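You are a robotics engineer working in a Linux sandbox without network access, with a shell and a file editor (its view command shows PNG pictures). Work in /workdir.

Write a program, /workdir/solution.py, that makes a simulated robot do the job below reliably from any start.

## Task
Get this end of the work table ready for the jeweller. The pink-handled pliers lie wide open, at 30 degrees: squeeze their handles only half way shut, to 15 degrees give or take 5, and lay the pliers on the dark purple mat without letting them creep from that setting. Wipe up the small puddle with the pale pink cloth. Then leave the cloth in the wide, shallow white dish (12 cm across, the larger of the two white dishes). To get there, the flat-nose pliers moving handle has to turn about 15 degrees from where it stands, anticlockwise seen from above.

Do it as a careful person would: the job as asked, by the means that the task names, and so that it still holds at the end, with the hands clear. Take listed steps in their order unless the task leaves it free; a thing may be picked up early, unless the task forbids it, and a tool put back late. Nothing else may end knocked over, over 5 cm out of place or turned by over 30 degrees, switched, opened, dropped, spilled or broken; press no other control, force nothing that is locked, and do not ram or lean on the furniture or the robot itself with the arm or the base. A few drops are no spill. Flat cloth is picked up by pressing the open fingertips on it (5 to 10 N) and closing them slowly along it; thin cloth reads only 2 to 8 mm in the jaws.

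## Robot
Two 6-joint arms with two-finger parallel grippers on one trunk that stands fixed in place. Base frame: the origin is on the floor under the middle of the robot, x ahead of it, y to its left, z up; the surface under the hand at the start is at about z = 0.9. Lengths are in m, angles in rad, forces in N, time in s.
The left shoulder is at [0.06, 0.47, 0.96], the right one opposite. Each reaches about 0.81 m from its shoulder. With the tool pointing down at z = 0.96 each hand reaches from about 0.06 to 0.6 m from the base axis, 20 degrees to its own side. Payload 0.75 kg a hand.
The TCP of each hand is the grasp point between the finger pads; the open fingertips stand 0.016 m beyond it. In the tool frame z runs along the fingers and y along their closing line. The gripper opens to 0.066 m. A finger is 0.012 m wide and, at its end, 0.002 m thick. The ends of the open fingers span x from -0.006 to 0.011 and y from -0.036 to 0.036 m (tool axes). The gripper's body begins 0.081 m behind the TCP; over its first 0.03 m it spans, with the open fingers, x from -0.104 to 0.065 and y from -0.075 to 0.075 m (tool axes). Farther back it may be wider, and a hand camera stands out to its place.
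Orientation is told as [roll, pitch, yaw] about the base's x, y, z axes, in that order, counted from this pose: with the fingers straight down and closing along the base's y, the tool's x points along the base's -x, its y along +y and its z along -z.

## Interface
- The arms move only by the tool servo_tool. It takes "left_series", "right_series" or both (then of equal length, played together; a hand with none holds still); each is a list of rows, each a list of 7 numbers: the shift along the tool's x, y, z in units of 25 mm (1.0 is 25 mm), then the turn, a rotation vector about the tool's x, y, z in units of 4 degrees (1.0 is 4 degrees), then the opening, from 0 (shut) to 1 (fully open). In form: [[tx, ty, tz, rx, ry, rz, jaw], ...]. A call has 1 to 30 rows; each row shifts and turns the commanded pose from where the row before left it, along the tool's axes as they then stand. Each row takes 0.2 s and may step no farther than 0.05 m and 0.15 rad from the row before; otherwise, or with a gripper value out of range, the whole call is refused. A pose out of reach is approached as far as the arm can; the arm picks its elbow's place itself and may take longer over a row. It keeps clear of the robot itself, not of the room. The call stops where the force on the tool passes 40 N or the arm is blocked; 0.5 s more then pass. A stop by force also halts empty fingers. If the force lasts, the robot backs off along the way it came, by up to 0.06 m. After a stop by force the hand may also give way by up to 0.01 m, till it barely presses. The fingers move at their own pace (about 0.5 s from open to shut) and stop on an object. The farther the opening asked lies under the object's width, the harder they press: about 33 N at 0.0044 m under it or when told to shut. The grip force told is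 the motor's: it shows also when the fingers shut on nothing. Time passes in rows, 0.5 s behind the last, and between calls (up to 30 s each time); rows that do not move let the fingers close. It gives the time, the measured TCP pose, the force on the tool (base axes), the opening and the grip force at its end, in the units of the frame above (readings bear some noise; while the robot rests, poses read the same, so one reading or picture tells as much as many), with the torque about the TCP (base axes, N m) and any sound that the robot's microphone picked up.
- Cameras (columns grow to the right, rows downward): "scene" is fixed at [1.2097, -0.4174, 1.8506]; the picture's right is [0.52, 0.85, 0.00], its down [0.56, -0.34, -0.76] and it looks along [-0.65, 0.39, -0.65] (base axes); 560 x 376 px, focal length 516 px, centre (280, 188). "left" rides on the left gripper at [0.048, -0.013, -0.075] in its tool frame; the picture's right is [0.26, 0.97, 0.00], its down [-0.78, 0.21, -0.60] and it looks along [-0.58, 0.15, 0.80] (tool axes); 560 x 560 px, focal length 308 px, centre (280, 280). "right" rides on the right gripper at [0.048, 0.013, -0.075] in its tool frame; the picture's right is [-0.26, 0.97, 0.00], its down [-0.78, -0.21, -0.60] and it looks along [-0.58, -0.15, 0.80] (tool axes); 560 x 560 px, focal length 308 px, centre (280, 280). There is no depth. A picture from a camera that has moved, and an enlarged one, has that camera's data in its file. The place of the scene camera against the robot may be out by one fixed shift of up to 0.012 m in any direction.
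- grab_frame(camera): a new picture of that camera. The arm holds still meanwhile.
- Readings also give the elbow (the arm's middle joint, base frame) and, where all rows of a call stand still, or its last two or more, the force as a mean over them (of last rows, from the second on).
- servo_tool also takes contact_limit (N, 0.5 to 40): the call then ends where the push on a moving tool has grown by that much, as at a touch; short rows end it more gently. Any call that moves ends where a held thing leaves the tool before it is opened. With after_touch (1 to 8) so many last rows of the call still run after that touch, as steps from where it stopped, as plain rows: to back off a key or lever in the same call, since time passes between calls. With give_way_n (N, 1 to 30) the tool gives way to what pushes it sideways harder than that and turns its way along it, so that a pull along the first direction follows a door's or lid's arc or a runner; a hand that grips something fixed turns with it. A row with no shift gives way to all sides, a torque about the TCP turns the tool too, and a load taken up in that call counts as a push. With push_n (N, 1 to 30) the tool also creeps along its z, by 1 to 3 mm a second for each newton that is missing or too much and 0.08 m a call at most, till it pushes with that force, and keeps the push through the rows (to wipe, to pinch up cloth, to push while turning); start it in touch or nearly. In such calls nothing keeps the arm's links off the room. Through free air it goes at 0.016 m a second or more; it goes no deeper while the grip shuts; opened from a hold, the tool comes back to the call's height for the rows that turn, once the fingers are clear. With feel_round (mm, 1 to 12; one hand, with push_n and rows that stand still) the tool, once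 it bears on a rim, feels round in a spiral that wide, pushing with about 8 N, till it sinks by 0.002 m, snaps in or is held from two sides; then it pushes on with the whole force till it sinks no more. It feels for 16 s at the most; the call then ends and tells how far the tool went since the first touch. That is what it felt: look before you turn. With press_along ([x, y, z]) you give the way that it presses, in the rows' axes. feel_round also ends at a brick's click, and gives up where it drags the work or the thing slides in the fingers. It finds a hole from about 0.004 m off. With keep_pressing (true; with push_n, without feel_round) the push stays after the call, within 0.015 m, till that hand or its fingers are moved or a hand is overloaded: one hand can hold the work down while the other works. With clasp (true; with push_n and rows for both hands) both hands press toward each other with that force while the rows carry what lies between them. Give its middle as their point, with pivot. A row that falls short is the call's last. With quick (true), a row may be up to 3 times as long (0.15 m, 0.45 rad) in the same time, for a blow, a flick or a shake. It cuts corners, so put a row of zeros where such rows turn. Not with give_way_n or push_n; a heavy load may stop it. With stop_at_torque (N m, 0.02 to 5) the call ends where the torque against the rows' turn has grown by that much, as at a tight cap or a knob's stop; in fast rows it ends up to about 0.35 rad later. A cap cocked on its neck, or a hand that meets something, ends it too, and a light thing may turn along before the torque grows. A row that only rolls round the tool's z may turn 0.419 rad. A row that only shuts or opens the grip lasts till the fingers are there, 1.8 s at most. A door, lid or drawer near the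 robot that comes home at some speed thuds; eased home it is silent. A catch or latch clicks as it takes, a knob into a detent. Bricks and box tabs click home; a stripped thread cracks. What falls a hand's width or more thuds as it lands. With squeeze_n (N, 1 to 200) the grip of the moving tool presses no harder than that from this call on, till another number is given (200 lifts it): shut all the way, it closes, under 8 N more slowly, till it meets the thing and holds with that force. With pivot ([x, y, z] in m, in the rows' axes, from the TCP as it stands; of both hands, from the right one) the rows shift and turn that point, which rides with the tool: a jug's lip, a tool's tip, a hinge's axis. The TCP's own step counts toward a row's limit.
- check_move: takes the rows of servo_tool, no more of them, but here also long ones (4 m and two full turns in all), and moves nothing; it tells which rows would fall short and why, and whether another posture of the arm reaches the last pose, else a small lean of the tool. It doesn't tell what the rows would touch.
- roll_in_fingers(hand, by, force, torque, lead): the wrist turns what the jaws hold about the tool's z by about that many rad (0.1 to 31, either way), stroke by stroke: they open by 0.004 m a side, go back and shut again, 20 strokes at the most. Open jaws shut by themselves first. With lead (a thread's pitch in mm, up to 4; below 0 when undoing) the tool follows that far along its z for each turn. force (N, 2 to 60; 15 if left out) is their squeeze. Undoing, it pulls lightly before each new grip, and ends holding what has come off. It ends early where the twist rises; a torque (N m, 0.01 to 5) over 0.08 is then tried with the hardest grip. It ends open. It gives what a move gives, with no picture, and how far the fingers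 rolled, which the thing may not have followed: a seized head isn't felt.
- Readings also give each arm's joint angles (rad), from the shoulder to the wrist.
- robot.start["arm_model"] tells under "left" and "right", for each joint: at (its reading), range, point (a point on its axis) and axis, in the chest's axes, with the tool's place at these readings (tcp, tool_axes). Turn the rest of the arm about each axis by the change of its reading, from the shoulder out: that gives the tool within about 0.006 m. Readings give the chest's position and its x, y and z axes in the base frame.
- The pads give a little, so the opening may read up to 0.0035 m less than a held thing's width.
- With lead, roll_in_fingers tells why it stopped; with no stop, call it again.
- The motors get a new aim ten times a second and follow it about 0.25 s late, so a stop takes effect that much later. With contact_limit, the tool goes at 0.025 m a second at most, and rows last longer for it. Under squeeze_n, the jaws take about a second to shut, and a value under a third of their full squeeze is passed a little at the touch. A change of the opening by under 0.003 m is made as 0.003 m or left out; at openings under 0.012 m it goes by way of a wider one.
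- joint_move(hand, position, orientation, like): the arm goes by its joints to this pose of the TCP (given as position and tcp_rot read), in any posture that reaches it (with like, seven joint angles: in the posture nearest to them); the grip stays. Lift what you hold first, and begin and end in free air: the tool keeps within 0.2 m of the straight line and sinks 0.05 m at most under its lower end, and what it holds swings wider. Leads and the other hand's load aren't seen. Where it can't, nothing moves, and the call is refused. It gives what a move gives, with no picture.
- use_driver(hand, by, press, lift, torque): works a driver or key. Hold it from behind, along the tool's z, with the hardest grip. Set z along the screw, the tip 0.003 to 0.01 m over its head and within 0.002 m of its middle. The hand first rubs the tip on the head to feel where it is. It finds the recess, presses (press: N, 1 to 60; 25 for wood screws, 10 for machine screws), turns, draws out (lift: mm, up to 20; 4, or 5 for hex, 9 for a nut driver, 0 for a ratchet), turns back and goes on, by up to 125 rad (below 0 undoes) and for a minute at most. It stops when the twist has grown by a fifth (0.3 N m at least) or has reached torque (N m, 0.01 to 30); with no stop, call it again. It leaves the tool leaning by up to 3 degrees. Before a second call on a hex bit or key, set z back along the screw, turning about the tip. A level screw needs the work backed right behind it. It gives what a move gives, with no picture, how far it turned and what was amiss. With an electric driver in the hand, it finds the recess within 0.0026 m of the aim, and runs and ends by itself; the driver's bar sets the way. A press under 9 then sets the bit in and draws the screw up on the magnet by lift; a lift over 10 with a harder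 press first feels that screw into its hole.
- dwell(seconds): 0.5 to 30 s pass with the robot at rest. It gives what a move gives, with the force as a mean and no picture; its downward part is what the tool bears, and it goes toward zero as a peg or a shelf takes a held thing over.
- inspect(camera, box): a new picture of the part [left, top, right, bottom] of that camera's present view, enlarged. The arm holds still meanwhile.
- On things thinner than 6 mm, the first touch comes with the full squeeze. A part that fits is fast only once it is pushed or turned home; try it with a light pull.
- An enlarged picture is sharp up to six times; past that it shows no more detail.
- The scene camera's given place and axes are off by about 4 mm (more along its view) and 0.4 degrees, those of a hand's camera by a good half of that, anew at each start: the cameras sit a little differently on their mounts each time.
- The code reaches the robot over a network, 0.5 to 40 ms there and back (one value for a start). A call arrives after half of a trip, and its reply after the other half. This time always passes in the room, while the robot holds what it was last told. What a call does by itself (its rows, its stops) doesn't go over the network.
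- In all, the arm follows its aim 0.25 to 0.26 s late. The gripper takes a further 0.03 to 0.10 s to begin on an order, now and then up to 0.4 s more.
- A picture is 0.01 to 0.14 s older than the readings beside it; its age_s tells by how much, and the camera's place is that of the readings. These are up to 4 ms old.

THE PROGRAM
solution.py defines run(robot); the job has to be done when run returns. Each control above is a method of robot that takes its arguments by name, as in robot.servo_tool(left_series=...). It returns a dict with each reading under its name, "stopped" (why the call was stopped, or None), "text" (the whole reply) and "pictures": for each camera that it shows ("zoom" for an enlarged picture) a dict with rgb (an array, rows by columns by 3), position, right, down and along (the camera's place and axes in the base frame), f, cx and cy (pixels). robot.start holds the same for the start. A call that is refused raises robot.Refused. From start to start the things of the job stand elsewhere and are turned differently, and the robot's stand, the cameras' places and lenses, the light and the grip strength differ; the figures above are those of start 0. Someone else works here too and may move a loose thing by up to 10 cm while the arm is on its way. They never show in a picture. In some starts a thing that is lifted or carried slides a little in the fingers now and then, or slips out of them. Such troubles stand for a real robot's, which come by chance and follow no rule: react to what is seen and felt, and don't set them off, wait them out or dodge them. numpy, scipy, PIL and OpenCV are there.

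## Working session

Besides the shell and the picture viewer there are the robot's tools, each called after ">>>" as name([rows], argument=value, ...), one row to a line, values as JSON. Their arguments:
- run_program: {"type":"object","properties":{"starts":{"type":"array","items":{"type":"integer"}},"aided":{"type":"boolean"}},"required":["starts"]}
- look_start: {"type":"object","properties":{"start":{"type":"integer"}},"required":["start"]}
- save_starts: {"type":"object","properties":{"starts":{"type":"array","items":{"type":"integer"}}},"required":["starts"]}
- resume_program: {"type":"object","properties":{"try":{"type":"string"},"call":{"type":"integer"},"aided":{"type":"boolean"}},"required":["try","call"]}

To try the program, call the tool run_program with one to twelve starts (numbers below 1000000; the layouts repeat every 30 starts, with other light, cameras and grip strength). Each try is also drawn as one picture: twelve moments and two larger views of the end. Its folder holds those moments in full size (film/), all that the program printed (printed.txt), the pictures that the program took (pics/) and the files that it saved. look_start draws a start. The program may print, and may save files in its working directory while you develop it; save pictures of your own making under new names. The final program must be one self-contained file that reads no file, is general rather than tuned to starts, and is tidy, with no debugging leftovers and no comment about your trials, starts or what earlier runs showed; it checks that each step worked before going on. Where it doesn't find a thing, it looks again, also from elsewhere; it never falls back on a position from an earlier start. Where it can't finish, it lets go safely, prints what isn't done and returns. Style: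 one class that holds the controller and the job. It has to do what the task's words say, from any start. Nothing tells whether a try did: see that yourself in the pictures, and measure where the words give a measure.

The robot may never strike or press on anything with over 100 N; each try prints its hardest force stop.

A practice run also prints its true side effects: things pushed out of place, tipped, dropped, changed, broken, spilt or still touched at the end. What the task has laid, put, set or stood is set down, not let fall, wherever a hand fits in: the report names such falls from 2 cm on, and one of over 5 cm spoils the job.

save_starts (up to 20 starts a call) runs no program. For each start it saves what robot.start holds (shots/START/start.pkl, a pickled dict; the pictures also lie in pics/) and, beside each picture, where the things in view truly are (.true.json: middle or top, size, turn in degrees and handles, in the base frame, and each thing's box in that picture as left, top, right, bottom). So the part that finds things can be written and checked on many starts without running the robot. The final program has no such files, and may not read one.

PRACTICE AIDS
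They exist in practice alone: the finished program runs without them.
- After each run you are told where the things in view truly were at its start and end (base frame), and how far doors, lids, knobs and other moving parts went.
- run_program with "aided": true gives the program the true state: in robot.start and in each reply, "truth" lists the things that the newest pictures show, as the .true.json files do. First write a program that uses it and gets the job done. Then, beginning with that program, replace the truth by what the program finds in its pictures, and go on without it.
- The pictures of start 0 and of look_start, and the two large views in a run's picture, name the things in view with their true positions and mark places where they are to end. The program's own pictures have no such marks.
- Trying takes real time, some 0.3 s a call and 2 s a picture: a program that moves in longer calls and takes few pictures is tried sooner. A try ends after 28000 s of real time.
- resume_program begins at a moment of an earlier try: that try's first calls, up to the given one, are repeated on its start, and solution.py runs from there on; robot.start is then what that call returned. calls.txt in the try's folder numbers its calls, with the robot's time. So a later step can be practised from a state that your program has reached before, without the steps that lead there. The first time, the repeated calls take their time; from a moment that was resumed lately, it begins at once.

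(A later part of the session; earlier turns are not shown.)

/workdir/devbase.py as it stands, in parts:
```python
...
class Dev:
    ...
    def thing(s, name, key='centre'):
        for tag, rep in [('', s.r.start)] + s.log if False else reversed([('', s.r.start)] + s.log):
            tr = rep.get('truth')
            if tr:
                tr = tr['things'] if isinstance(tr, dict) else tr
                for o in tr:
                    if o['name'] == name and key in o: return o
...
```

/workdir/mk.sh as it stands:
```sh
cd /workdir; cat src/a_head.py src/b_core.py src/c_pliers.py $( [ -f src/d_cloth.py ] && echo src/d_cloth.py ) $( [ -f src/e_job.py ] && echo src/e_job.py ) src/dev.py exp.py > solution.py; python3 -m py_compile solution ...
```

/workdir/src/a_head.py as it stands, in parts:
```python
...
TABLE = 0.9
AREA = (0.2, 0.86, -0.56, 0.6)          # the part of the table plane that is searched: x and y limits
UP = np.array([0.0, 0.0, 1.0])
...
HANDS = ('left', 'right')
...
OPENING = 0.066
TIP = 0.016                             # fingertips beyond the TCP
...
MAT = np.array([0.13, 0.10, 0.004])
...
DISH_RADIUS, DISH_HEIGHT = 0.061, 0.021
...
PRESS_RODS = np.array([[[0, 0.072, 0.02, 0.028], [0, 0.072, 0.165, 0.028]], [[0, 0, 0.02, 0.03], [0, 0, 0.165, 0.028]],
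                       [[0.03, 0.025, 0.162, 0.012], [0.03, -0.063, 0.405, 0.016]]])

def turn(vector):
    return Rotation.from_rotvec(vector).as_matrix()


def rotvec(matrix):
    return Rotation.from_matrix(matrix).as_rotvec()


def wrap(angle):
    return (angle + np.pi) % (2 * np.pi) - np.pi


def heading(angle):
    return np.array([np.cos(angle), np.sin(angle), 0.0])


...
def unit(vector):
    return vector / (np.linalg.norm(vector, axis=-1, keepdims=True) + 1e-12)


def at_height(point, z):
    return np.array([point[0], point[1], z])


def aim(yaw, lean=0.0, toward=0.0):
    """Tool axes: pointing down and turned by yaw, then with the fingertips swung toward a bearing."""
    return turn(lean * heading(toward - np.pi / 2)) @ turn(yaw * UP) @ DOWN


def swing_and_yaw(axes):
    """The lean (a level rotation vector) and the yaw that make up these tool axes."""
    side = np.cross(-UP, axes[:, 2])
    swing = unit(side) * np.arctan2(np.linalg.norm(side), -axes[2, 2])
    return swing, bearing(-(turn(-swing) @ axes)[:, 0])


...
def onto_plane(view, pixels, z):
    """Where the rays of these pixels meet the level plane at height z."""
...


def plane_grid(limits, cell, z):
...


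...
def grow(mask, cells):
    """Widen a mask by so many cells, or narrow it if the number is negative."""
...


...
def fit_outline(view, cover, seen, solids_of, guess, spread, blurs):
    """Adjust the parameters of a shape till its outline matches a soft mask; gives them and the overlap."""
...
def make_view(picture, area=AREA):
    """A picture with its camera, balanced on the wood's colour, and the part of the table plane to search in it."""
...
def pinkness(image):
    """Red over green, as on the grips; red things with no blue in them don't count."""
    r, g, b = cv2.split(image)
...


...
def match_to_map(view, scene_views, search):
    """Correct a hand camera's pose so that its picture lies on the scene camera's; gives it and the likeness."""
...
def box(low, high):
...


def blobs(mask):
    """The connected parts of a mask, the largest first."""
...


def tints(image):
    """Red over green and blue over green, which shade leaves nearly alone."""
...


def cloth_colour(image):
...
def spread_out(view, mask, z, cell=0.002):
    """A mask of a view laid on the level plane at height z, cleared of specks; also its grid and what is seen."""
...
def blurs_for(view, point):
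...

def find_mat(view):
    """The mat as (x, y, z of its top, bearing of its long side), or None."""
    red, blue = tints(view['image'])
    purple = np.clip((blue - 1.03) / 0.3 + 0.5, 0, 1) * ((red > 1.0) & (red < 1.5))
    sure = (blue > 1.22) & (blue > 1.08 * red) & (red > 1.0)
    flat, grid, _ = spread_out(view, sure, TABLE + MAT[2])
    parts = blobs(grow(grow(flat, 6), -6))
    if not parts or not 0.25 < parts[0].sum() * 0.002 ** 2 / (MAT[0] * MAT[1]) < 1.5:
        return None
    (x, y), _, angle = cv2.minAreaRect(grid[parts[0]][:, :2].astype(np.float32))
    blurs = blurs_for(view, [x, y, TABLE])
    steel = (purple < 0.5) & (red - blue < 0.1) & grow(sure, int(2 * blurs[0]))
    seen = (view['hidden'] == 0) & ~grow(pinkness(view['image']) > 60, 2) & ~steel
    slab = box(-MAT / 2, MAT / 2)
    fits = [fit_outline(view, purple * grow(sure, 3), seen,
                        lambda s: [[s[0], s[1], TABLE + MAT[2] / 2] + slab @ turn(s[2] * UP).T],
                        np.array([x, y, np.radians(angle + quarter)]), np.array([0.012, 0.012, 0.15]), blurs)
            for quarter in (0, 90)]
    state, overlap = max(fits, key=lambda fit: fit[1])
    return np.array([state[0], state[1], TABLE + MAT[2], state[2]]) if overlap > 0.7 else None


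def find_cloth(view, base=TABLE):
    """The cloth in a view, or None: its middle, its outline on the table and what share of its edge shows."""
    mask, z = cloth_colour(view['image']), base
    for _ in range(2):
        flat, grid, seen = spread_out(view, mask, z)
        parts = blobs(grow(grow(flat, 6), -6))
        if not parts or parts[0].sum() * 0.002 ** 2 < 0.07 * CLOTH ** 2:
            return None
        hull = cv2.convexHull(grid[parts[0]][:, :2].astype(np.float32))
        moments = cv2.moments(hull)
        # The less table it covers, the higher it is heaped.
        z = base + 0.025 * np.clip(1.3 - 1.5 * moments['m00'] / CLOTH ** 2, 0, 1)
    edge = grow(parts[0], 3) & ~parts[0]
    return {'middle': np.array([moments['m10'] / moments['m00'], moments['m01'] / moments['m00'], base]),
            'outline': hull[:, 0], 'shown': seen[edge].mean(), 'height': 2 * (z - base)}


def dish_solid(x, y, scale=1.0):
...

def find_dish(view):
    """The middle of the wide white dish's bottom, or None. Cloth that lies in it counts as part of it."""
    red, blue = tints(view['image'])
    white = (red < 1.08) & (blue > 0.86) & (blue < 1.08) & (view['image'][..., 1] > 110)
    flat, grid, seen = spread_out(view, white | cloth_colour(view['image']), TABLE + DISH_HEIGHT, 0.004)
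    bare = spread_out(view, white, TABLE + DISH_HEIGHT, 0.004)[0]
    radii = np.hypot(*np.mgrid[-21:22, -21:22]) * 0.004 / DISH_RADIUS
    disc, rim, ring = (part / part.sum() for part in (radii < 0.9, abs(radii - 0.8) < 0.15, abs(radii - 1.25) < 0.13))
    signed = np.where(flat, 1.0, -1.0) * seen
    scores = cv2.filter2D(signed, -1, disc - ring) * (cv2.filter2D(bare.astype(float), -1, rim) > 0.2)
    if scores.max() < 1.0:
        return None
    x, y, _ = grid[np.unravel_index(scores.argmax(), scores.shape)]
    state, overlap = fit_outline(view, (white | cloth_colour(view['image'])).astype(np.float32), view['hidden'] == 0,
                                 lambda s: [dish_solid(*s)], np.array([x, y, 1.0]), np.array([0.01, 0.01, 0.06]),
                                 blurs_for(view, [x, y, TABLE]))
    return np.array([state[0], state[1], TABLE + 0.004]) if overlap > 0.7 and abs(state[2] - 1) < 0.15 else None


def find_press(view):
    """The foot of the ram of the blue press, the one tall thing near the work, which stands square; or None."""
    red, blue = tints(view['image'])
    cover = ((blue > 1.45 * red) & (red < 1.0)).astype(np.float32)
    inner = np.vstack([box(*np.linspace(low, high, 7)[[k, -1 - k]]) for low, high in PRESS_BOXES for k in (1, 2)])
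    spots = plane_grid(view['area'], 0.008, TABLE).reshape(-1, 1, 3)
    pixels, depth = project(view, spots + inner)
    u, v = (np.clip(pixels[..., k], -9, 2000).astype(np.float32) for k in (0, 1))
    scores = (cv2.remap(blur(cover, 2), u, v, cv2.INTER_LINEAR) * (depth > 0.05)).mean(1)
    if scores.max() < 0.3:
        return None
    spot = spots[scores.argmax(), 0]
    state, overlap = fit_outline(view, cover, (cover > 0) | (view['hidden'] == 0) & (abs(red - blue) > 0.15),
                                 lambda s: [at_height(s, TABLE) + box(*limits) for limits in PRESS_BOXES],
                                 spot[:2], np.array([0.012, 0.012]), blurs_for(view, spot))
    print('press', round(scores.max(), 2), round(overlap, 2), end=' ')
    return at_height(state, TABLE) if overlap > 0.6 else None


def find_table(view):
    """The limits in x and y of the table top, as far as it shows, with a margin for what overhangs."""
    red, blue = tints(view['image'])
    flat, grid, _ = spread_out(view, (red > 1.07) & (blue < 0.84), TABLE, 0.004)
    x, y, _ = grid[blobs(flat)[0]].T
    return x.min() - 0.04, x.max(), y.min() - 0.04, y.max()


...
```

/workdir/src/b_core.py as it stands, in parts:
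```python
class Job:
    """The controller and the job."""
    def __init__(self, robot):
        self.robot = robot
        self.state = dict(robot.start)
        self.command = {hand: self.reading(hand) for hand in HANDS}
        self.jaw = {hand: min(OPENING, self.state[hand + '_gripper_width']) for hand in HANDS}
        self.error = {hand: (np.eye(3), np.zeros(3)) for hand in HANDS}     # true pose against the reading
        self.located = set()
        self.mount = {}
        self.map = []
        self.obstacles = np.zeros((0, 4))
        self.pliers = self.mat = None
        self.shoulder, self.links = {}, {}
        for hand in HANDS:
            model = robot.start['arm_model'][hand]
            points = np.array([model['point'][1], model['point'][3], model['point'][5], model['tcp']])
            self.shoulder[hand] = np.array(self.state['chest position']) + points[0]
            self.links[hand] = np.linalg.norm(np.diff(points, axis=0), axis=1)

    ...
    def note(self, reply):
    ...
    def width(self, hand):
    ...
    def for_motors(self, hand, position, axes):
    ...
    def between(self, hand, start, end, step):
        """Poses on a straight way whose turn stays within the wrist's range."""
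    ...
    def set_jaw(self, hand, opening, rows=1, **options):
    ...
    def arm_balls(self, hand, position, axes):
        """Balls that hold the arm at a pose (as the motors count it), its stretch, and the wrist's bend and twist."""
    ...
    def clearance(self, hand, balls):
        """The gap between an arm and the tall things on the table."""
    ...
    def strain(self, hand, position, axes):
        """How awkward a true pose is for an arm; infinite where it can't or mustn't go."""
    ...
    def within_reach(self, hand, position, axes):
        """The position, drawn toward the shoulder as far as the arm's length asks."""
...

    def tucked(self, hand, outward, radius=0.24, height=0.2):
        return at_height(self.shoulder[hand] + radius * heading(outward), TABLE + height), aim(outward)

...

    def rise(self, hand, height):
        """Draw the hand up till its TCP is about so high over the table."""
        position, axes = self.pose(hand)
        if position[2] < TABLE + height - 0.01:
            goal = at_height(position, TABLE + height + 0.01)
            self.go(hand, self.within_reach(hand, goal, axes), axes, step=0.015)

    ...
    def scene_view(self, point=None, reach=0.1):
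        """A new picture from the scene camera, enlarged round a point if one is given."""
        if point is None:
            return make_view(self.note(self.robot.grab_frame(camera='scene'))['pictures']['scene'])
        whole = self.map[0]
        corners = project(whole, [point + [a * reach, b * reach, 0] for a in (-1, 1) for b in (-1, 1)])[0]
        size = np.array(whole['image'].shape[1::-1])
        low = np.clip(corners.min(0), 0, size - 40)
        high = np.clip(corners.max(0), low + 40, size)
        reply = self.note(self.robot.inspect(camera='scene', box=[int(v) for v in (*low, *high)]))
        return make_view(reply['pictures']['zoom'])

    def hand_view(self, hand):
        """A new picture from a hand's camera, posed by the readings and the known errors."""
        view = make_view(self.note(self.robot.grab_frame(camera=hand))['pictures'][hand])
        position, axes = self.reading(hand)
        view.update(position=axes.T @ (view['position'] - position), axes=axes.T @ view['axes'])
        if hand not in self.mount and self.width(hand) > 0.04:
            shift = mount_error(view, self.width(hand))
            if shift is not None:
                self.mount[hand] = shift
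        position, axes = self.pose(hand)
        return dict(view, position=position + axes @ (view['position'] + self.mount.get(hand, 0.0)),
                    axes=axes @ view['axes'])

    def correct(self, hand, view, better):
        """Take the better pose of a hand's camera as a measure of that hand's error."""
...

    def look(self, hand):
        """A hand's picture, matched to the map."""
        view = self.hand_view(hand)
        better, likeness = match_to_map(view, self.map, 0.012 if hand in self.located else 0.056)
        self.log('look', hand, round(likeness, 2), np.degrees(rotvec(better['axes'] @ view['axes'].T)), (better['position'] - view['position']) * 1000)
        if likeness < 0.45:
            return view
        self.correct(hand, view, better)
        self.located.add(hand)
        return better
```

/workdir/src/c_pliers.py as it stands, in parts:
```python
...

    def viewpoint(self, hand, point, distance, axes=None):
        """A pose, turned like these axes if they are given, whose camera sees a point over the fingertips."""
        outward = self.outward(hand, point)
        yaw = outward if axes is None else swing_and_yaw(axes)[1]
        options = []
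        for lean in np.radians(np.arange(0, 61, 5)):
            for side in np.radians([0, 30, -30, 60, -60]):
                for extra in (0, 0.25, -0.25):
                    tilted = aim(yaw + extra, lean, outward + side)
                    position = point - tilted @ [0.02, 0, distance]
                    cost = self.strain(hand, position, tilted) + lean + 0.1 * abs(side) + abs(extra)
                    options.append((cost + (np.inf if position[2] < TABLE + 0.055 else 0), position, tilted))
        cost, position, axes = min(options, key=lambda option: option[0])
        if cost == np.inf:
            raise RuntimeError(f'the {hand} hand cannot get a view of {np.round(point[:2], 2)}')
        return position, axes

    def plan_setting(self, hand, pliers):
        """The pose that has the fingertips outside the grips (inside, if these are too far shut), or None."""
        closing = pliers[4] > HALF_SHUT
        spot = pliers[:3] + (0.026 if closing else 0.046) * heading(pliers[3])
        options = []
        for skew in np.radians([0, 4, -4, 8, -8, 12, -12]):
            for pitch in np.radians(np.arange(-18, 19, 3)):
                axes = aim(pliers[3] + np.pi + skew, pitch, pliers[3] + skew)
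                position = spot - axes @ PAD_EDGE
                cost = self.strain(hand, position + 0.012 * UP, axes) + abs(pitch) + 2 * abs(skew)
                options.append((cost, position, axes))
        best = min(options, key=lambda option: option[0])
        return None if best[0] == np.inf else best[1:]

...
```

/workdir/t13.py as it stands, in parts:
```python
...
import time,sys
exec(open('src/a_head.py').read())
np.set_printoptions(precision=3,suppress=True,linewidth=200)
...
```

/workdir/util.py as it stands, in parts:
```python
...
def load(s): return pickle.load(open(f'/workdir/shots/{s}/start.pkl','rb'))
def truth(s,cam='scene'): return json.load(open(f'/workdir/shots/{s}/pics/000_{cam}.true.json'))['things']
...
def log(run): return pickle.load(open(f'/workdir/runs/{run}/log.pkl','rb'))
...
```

```bash
cd /workdir && python3 - <<'EOF'
s=open('src/a_head.py').read()
s=s.replace('''    """The limits in x and y of the table top, as far as it shows, with a margin for what overhangs."""''','''    """The area to search, cut back to the table's near edge and its right end, with a margin for what overhangs."""''')
s=s.replace("return x.min() - 0.04, x.max(), y.min() - 0.04, y.max()","return x.min() - 0.04, AREA[1], y.min() - 0.04, AREA[3]")
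s=s.replace("    if scores.max() < 0.3:\n        return None\n    spot =","    if scores.max() < 0.45:\n        return None\n    spot =")
s=s.replace("    print('press', round(scores.max(), 2), round(overlap, 2), end=' ')\n","")
i=s.index('def find_dish(view):'); k=s.index('def find_press(')
s=s[:i]+'''def find_dish(view):
    """The middle of the wide white dish's bottom, or None. The cloth may hide a part of it."""
    red, blue = tints(view['image'])
    white = (red < 1.08) & (blue > 0.86) & (blue < 1.08) & (view['image'][..., 1] > 110)
    view = dict(view, hidden=view['hidden'] | grow(grow(cloth_colour(view['image']), -2), 4))
    flat, grid, seen = spread_out(view, white, TABLE + DISH_HEIGHT, 0.004)
    radii = np.hypot(*np.mgrid[-21:22, -21:22]) * 0.004 / DISH_RADIUS
    inside, outside = (cv2.filter2D(np.where(flat, 1.0, -1.0) * seen, -1, ring / ring.sum())
                       for ring in (abs(radii - 0.75) < 0.2, abs(radii - 1.25) < 0.13))
    scores = (inside - outside) * (inside > 0.2)
    if scores.max() < 0.7:
        return None
    x, y, _ = grid[np.unravel_index(scores.argmax(), scores.shape)]
    state, overlap = fit_outline(view, white.astype(np.float32), view['hidden'] == 0, lambda s: [dish_solid(*s)],
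                                 np.array([x, y, 1.0]), np.array([0.01, 0.01, 0.06]), blurs_for(view, [x, y, TABLE]))
    return np.array([state[0], state[1], TABLE + 0.004]) if overlap > 0.7 and abs(state[2] - 1) < 0.15 else None


'''+s[k:]
i=s.index('def find_mat(view):'); k=s.index('def find_cloth(')
s=s[:i]+'''def find_mat(view, guess=None):
    """The mat as (x, y, z of its top, bearing of its long side), or None."""
    red, blue = tints(view['image'])
    sure = (blue > 1.22) & (blue > 1.08 * red) & (red > 1.0)
    purple = np.clip((blue - 1.03) / 0.3 + 0.5, 0, 1) * grow(sure, 3)
    guesses = [] if guess is None else [guess[[0, 1, 3]]]
    flat, grid, _ = spread_out(view, sure, TABLE + MAT[2])
    parts = blobs(grow(grow(flat, 6), -6))
    share = parts[0].sum() * 0.002 ** 2 / (MAT[0] * MAT[1]) if parts else 0.0
    if not (0.15 if guesses else 0.6) < share < 1.5:
        return None
    (x, y), _, angle = cv2.minAreaRect(grid[parts[0]][:, :2].astype(np.float32))
    if share > 0.6:
        guesses += [np.array([x, y, np.radians(angle + quarter)]) for quarter in (0, 90)]
    blurs = blurs_for(view, [x, y, TABLE])
    steel = (purple < 0.5) & (red - blue < 0.1) & grow(sure, int(2 * blurs[0]))
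    seen = (view['hidden'] == 0) & ~grow(pinkness(view['image']) > 60, 2) & ~steel
    slab = box(-MAT / 2, MAT / 2)
    fits = [fit_outline(view, purple, seen, lambda s: [at_height(s, TABLE + MAT[2] / 2) + slab @ turn(s[2] * UP).T],
                        start, np.array([0.012, 0.012, 0.15]), blurs) for start in guesses]
    state, overlap = max(fits, key=lambda fit: fit[1])
    return np.array([state[0], state[1], TABLE + MAT[2], state[2]]) if overlap > 0.75 else None


'''+s[k:]
open('src/a_head.py','w').write(s)

s=open('src/b_core.py').read()
i=s.index('    def tucked(self'); k=s.index('    def rise(self')
s=s[:i]+'''    def stance(self, hand, points, grip=TIP * UP, most=40, yaw=None):
        """The cost and the tool axes with which a point of the tool gets to all these points most easily."""
        outward = self.outward(hand, np.mean(points, 0))
        best = np.inf, None
        for lean in np.radians(np.arange(0, most + 1, 4)):
            for side in np.radians([0, 15, -15, 30, -30, 45, -45, 65, -65]):
                for twist in ([0] if yaw is None else [0, 0.25, -0.25]):
                    cost = lean + 0.1 * abs(side) + abs(twist)
                    axes = aim(outward + side if yaw is None else yaw + twist, lean, outward + side)
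                    for point in points:
                        if cost < best[0]:
                            cost += self.strain(hand, point - axes @ grip, axes) / len(points)
                    if cost < best[0]:
                        best = cost, axes
        return best

    def tucked(self, hand, outward, height=0.2):
        return at_height(self.shoulder[hand] + 0.22 * heading(outward), TABLE + height), aim(outward)

    def travel(self, hand, position, axes, step=0.035):
        """Go to a pose in free air, by the shortest of several ways that passes no tall thing."""
        start, goal = self.command[hand], self.for_motors(hand, position, axes)
        near, far = (self.tucked(hand, self.outward(hand, p - self.links[hand][2] * a[:, 2])) for p, a in (start, goal))
        middle = at_height((start[0] + goal[0]) / 2, max(start[0][2], goal[0][2]))
        detours = [[(self.within_reach(hand, middle + reach * heading(angle), a), a)] for reach in (0.0, 0.05, 0.1)
                   for angle in np.arange(8 if reach else 1) * np.pi / 4 for a in (goal[1], start[1])]
        least = min(self.clearance(hand, self.arm_balls(hand, *pose)[0]) for pose in (start, goal))
        for allowed in (min(0.035, least - 0.003), min(0.015, least - 0.003)):
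            for stops in [[], [near], [far], [near, far]] if self.holds_nothing(hand) else [[]] + detours + [[near, far]]:
                way = [start] + stops + [goal]
                poses = [pose for a, b in zip(way, way[1:]) for pose in self.between(hand, a, b, step)]
                if all(self.clearance(hand, self.arm_balls(hand, *pose)[0]) >= allowed for pose in poses):
                    self.log('travel', hand, len(stops), 'gap', round(min(self.clearance(hand, self.arm_balls(hand, *pose)[0]) for pose in poses) * 1000))
                    return self.play(hand, poses)
        raise RuntimeError(f'there is no clear way for the {hand} hand')

    def holds_nothing(self, hand):
        return self.jaw[hand] > 0 or self.width(hand) < 0.0008

    def park(self, hand):
        """Draw an arm in to where it hides least of the table from the scene camera."""
        camera = self.map[0]['position']
        rays = unit(plane_grid((0.3, 0.7, -0.35, 0.45), 0.04, TABLE).reshape(-1, 3) - camera)
        options = []
        for away in np.radians([10, 25, 40, 55, -5]):
            pose = self.tucked(hand, away * np.sign(self.shoulder[hand][1]))
            balls = self.arm_balls(hand, *pose)[0]
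            gaps = np.linalg.norm(np.cross(balls[:, None, :3] - camera, rays), axis=2)
            options.append(((gaps < balls[:, 3:] + 0.01).any(0).sum(), pose))
        position, axes = min(options, key=lambda option: option[0])[1]
        if np.linalg.norm(self.command[hand][0] - position) > 0.02:
            self.rise(hand, 0.08)
            if not len(self.obstacles):
                self.play(hand, self.between(hand, self.command[hand],
                                             self.tucked(hand, self.outward(hand, self.command[hand][0])), 0.035))
            rotation, shift = self.error[hand]
            self.travel(hand, position + shift, rotation @ axes)

'''+s[k:]
open('src/b_core.py','w').write(s)
EOF
cat > t14.py <<'EOF'
from util import log,load,truth,save,grid as ggrid
import time,sys
exec(open('src/a_head.py').read()+open('src/b_core.py').read())
np.set_printoptions(precision=3,suppress=True,linewidth=200)
Job.log=lambda s,*a: print(*a[2:],end=' ')
class R: pass
def mk(s):
    r=R(); r.start=load(s); j=Job(r); T={o['name']:o for o in truth(s)}
    C=np.array(T['polishing cloth']['centre']); C[2]=TABLE
    balls=np.vstack([np.linspace(*rod,10) for rod in PRESS_RODS]); j.obstacles=balls+np.r_[C+[0.082,0.304,0],0]
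    def play(hand,poses,*a,**k): j.command[hand]=poses[-1]
    j.play=play
    return j,T,C
def desc(j,h,c,a,pts,grip=TIP*UP):
    if a is None: return 'NONE'
    sw,yaw=swing_and_yaw(a)
    return f"c={c:.2f} lean {np.degrees(np.linalg.norm(sw)):.0f} side {np.degrees(wrap(yaw-j.outward(h,np.mean(pts,0)))):.0f} gap {min(j.clearance(h,j.arm_balls(h,p-a@grip,a)[0]) for p in pts)*1000:.0f}"
if __name__=='__main__':
  for s in range(30):
    j,T,C=mk(s); D=np.array(T['drip dish'].get('centre') or T['drip dish']['top']); D[2]=0.904
    t0=time.time()
    pts=[D+0.03*UP,D+0.125*UP]; c,a=j.stance('left',pts,most=60); t1=time.time()-t0
    P=C+[0.105,-0.085,0]; wp=[P+0.025*heading(k) for k in np.arange(4)*np.pi/2]
    cl,al=j.stance('left',wp); cr,ar=j.stance('right',wp)
    pl,apl=j.stance('left',[C,C+0.1*UP]); pr,apr=j.stance('right',[C,C+0.1*UP])
    print(s,np.round(C[:2],2),'dish',desc(j,'left',c,a,pts),f'| wipe L {cl:.2f} R {cr:.2f} | pinch L {pl:.2f} R {pr:.2f} |',end=' ')
    j.jaw['left']=0; j.state['left_gripper_width']=0.002
    if a is not None:
        j.command['left']=(C+0.14*UP,apl)
        try: j.travel('left',pts[1]-a@(TIP*UP),a)
        except RuntimeError as e: print(e,end='')
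    print(f'{t1:.1f}s')
EOF
python3 t14.py
```

```text
0 [0.39 0.11] dish c=0.70 lean 32 side 30 gap 45 | wipe L 0.45 R 0.60 | pinch L 0.00 R 0.70 | 0 gap 45 0.1s
1 [0.44 0.01] dish c=0.85 lean 40 side 30 gap 48 | wipe L inf R 0.44 | pinch L 0.42 R 0.46 | 0 gap 60 0.1s
2 [0.39 0.11] dish c=0.51 lean 24 side 15 gap 51 | wipe L 0.45 R 0.60 | pinch L 0.00 R 0.70 | 0 gap 51 0.1s
3 [0.39 0.01] dish c=0.70 lean 32 side 30 gap 57 | wipe L 0.83 R 0.28 | pinch L 0.28 R 0.34 | 0 gap 57 0.2s
4 [ 0.39 -0.04] dish c=1.02 lean 40 side 45 gap 37 | wipe L inf R 0.13 | pinch L 0.47 R 0.15 | 0 gap 50 0.1s
5 [0.39 0.01] dish c=0.86 lean 40 side 15 gap 50 | wipe L 0.83 R 0.28 | pinch L 0.28 R 0.34 | 0 gap 50 0.1s
6 [0.39 0.01] dish c=0.87 lean 44 side 30 gap 68 | wipe L 0.84 R 0.28 | pinch L 0.28 R 0.34 | 0 gap 73 0.1s
7 [ 0.39 -0.04] dish c=0.87 lean 36 side 45 gap 58 | wipe L inf R 0.13 | pinch L 0.46 R 0.16 | 0 gap 68 0.1s
8 [0.39 0.01] dish c=1.08 lean 36 side 65 gap 38 | wipe L 0.83 R 0.28 | pinch L 0.28 R 0.34 | 0 gap 47 0.1s
9 [0.44 0.01] dish c=1.03 lean 44 side 30 gap 45 | wipe L inf R 0.44 | pinch L 0.42 R 0.46 | 0 gap 54 0.1s
10 [0.39 0.01] dish c=0.98 lean 40 side 45 gap 43 | wipe L 0.83 R 0.28 | pinch L 0.28 R 0.34 | 0 gap 48 0.1s
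11 [0.39 0.11] dish c=0.78 lean 28 side 45 gap 39 | wipe L 0.45 R 0.60 | pinch L 0.00 R 0.70 | 0 gap 39 0.1s
12 [0.39 0.01] dish c=0.87 lean 40 side 45 gap 52 | wipe L 0.84 R 0.28 | pinch L 0.28 R 0.33 | 0 gap 58 0.1s
13 [0.39 0.06] dish c=0.58 lean 32 side 15 gap 71 | wipe L 0.63 R 0.42 | pinch L 0.11 R 0.51 | 0 gap 71 0.1s
14 [0.39 0.01] dish c=0.67 lean 36 side 15 gap 58 | wipe L 0.84 R 0.28 | pinch L 0.28 R 0.34 | 0 gap 58 0.1s
15 [0.39 0.11] dish c=0.64 lean 32 side 30 gap 55 | wipe L 0.45 R 0.60 | pinch L 0.00 R 0.70 | 0 gap 55 0.1s
16 [ 0.44 -0.04] dish c=1.19 lean 52 side 45 gap 51 | wipe L inf R 0.31 | pinch L 0.58 R 0.30 | 0 gap 57 0.3s
17 [0.39 0.11] dish c=0.60 lean 28 side 15 gap 47 | wipe L 0.45 R 0.60 | pinch L 0.00 R 0.70 | 0 gap 47 0.1s
18 [0.44 0.06] dish c=0.97 lean 40 side 30 gap 53 | wipe L 0.81 R 0.59 | pinch L 0.26 R 0.63 | 0 gap 53 0.1s
19 [0.39 0.11] dish c=0.65 lean 36 side 15 gap 70 | wipe L 0.45 R 0.60 | pinch L 0.00 R 0.70 | 0 gap 70 0.1s
20 [0.39 0.01] dish c=0.78 lean 36 side 15 gap 47 | wipe L 0.83 R 0.28 | pinch L 0.28 R 0.34 | 0 gap 47 0.1s
21 [0.39 0.11] dish c=0.48 lean 24 side 15 gap 57 | wipe L 0.45 R 0.60 | pinch L 0.00 R 0.70 | 0 gap 57 0.1s
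22 [0.39 0.11] dish c=0.57 lean 28 side 30 gap 56 | wipe L 0.45 R 0.60 | pinch L 0.00 R 0.70 | 0 gap 56 0.1s
23 [0.39 0.01] dish c=0.81 lean 40 side 30 gap 56 | wipe L 0.83 R 0.28 | pinch L 0.28 R 0.34 | 0 gap 57 0.1s
24 [ 0.39 -0.04] dish c=0.93 lean 48 side 30 gap 63 | wipe L inf R 0.13 | pinch L 0.47 R 0.15 | 0 gap 70 0.1s
25 [0.39 0.06] dish c=0.70 lean 32 side 30 gap 49 | wipe L 0.63 R 0.42 | pinch L 0.12 R 0.50 | 0 gap 49 0.1s
26 [0.39 0.06] dish c=0.64 lean 32 side 30 gap 73 | wipe L 0.63 R 0.42 | pinch L 0.11 R 0.51 | 0 gap 73 0.1s
27 [0.39 0.01] dish c=0.71 lean 32 side 30 gap 57 | wipe L 0.84 R 0.28 | pinch L 0.28 R 0.34 | 0 gap 57 0.1s
28 [0.39 0.01] dish c=0.91 lean 36 side 30 gap 42 | wipe L 0.83 R 0.28 | pinch L 0.28 R 0.34 | 0 gap 42 0.1s
29 [ 0.39 -0.04] dish c=0.79 lean 36 side 30 gap 59 | wipe L inf R 0.14 | pinch L 0.46 R 0.16 | 0 gap 65 0.1s
```

```bash
cd /workdir && ls src runs | tr '\n' ' ' && grep -n "^def \|^    def " src/a_head.py src/b_core.py src/c_pliers.py | awk -F'def ' '{print $2}' | cut -d'(' -f1 | tr '\n' ' '
```

```text
runs: 003_start4 004_start20 004_start5 006_start1 006_start12 006_start22 006_start26 007_start5 008_start15 008_start5 009_start15 010_start15 011_start15 012_start15 013_start15  src: a_head.py b_core.py c_pliers.py dev.py turn rotvec wrap heading bearing unit at_height aim swing_and_yaw project onto_plane plane_grid around from_above blur grow pattern grip_lines tube grip_solids shank_solids outline fit_outline drawn make_view pinkness find_pliers pliers_of shifted match_to_map mount_error span_across_grips box blobs tints cloth_colour spread_out blurs_for find_mat find_cloth dish_solid find_dish find_press find_table inside_mat pliers_middle __init__ note reading width pose for_motors outward between play go nudge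 settle set_jaw press arm_balls clearance strain within_reach stance tucked travel holds_nothing park rise touch_down scene_view hand_view correct look surface_under see_pliers view_pliers viewpoint plan_setting plan_grip carried close_in set_opening carry_pliers places_on_mat 
```

```bash
cd /workdir && python3 - <<'EOF'
s=open('src/b_core.py').read()
s=s.replace("        self.map = []\n","        self.area = AREA\n        self.map = [make_view(robot.start['pictures']['scene'])]\n")
s=s.replace("        self.pliers = self.mat = None\n","        self.pliers = self.mat = self.cloth = self.puddle = self.dish = None\n")
s=s.replace("return make_view(self.note(self.robot.grab_frame(camera='scene'))['pictures']['scene'])","return make_view(self.note(self.robot.grab_frame(camera='scene'))['pictures']['scene'], self.area)")
s=s.replace("return make_view(reply['pictures']['zoom'])","return make_view(reply['pictures']['zoom'], self.area)")
s=s.replace("['pictures'][hand])","['pictures'][hand], self.area)")
i=s.index('    def look(self, hand):')
s=s[:i]+'''    def look(self, hand):
        """A hand's picture, matched to the map where that gives a sure match."""
        view = self.hand_view(hand)
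        height = view['position'][2] - TABLE
        ahead = onto_plane(view, view['centre'] * [1, 0.7], TABLE)
        self.map[2:] = self.map[2:][-2:] + [self.scene_view(at_height(ahead, TABLE), min(0.04 + height, 0.25))]
        better, likeness = match_to_map(view, self.map, 0.02 if hand in self.located else 0.056)
        self.log('look', hand, round(likeness, 2), np.degrees(rotvec(better['axes'] @ view['axes'].T)), (better['position'] - view['position']) * 1000)
        if likeness < 0.62:
            return view
        self.correct(hand, view, better)
        self.located.add(hand)
        return better

    def viewpoint(self, hand, point, distance, yaw=None):
        """A pose, at about this yaw if one is given, whose camera sees a point over and between the fingertips."""
        for farther in (0.0, 0.05, 0.12):
            sight = np.array([0.035 - 0.4 * (distance + farther), 0, distance + farther])
            axes = self.stance(hand, [point], sight, 48, yaw)[1]
            if axes is not None:
                return point - axes @ sight, axes
        raise RuntimeError(f'the {hand} hand cannot get a view of {np.round(point[:2], 2)}')

    def nearer_hand(self, point):
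        return min(HANDS, key=lambda hand: np.linalg.norm(point[:3] - self.shoulder[hand]))

    def views(self, near):
        """Ever more pictures: from the scene camera, then with the free arms out of its way, then from their hands."""
        free = [hand for hand in HANDS if self.holds_nothing(hand)]
        for moved in ([], free):
            for hand in moved:
                self.park(hand)
            if near is not None:
                yield self.scene_view(at_height(near, TABLE), 0.17)
            yield self.scene_view()
        points = [[x, y, TABLE] for x in (0.4, 0.56) for y in (-0.28, -0.1, 0.08, 0.26)]
        for point in np.array(points if near is None else [at_height(near, TABLE)] + points):
            hand = self.nearer_hand(point)
            if hand in free:
                self.park(other(hand))
                self.set_jaw(hand, OPENING)
                self.rise(hand, 0.08)
                self.travel(hand, *self.viewpoint(hand, point, 0.2))
                yield self.look(hand)

    def seek(self, name, finder, near=None):
        for view in self.views(near):
            found = finder(view)
            if found is not None:
                return found
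        raise RuntimeError(f'the {name} cannot be found')

'''
open('src/b_core.py','w').write(s)
s=open('src/a_head.py').read()
s=s.replace("def turn(vector):","def other(hand):\n    return HANDS[1 - HANDS.index(hand)]\n\n\ndef turn(vector):",1)
open('src/a_head.py','w').write(s)
s=open('src/c_pliers.py').read()
i=s.index('    def viewpoint(self'); k=s.index('    def plan_setting(')
s=s[:i]+s[k:]
open('src/c_pliers.py','w').write(s)
open('src/e_job.py','w').write('''
    # ---- the job

    def survey(self):
        """Draw the arms in, map the table and find the press, which the arms have to keep clear of."""
        self.area = find_table(self.map[0])
        for hand in HANDS:
            self.park(hand)
            self.set_jaw(hand, OPENING)
        self.map = [self.scene_view()]
        self.map.append(self.scene_view(np.array([0.47, 0.0, TABLE]), 0.26))
        press = find_press(self.map[0])
        for outward in (-0.25, -0.55, 0.05):
            if press is None:
                position, _ = self.tucked('left', outward, 0.24)
                self.travel('left', position, aim(outward, 0.2, outward))
                press = find_press(self.look('left'))
        if press is None:
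            raise RuntimeError('the press, which stands in the way of the left arm, cannot be found')
        self.obstacles = np.vstack([np.linspace(*rod, 10) for rod in PRESS_RODS]) + np.r_[press, 0]
        self.log('press', press * 1000)
        self.park('left')
''')
EOF
cat > exp.py <<'EOF'
def main(robot):
    j = Job(robot)
    j.survey()
    c = j.seek('cloth', find_cloth)['middle']
    p = c + [0.105, -0.085, 0]
    j.scene_view(p, 0.17); j.scene_view(p, 0.09)
    j.travel('left', j.tucked('left', -0.25, 0.24)[0], aim(-0.25, 0.2, -0.25)); q = find_press(j.look('left')); j.log('press by hand', None if q is None else q * 1000)
    j.park('left')
    j.travel('right', *j.viewpoint('right', p, 0.15)); j.look('right')
EOF
sh mk.sh
```

```text
(no output)
```

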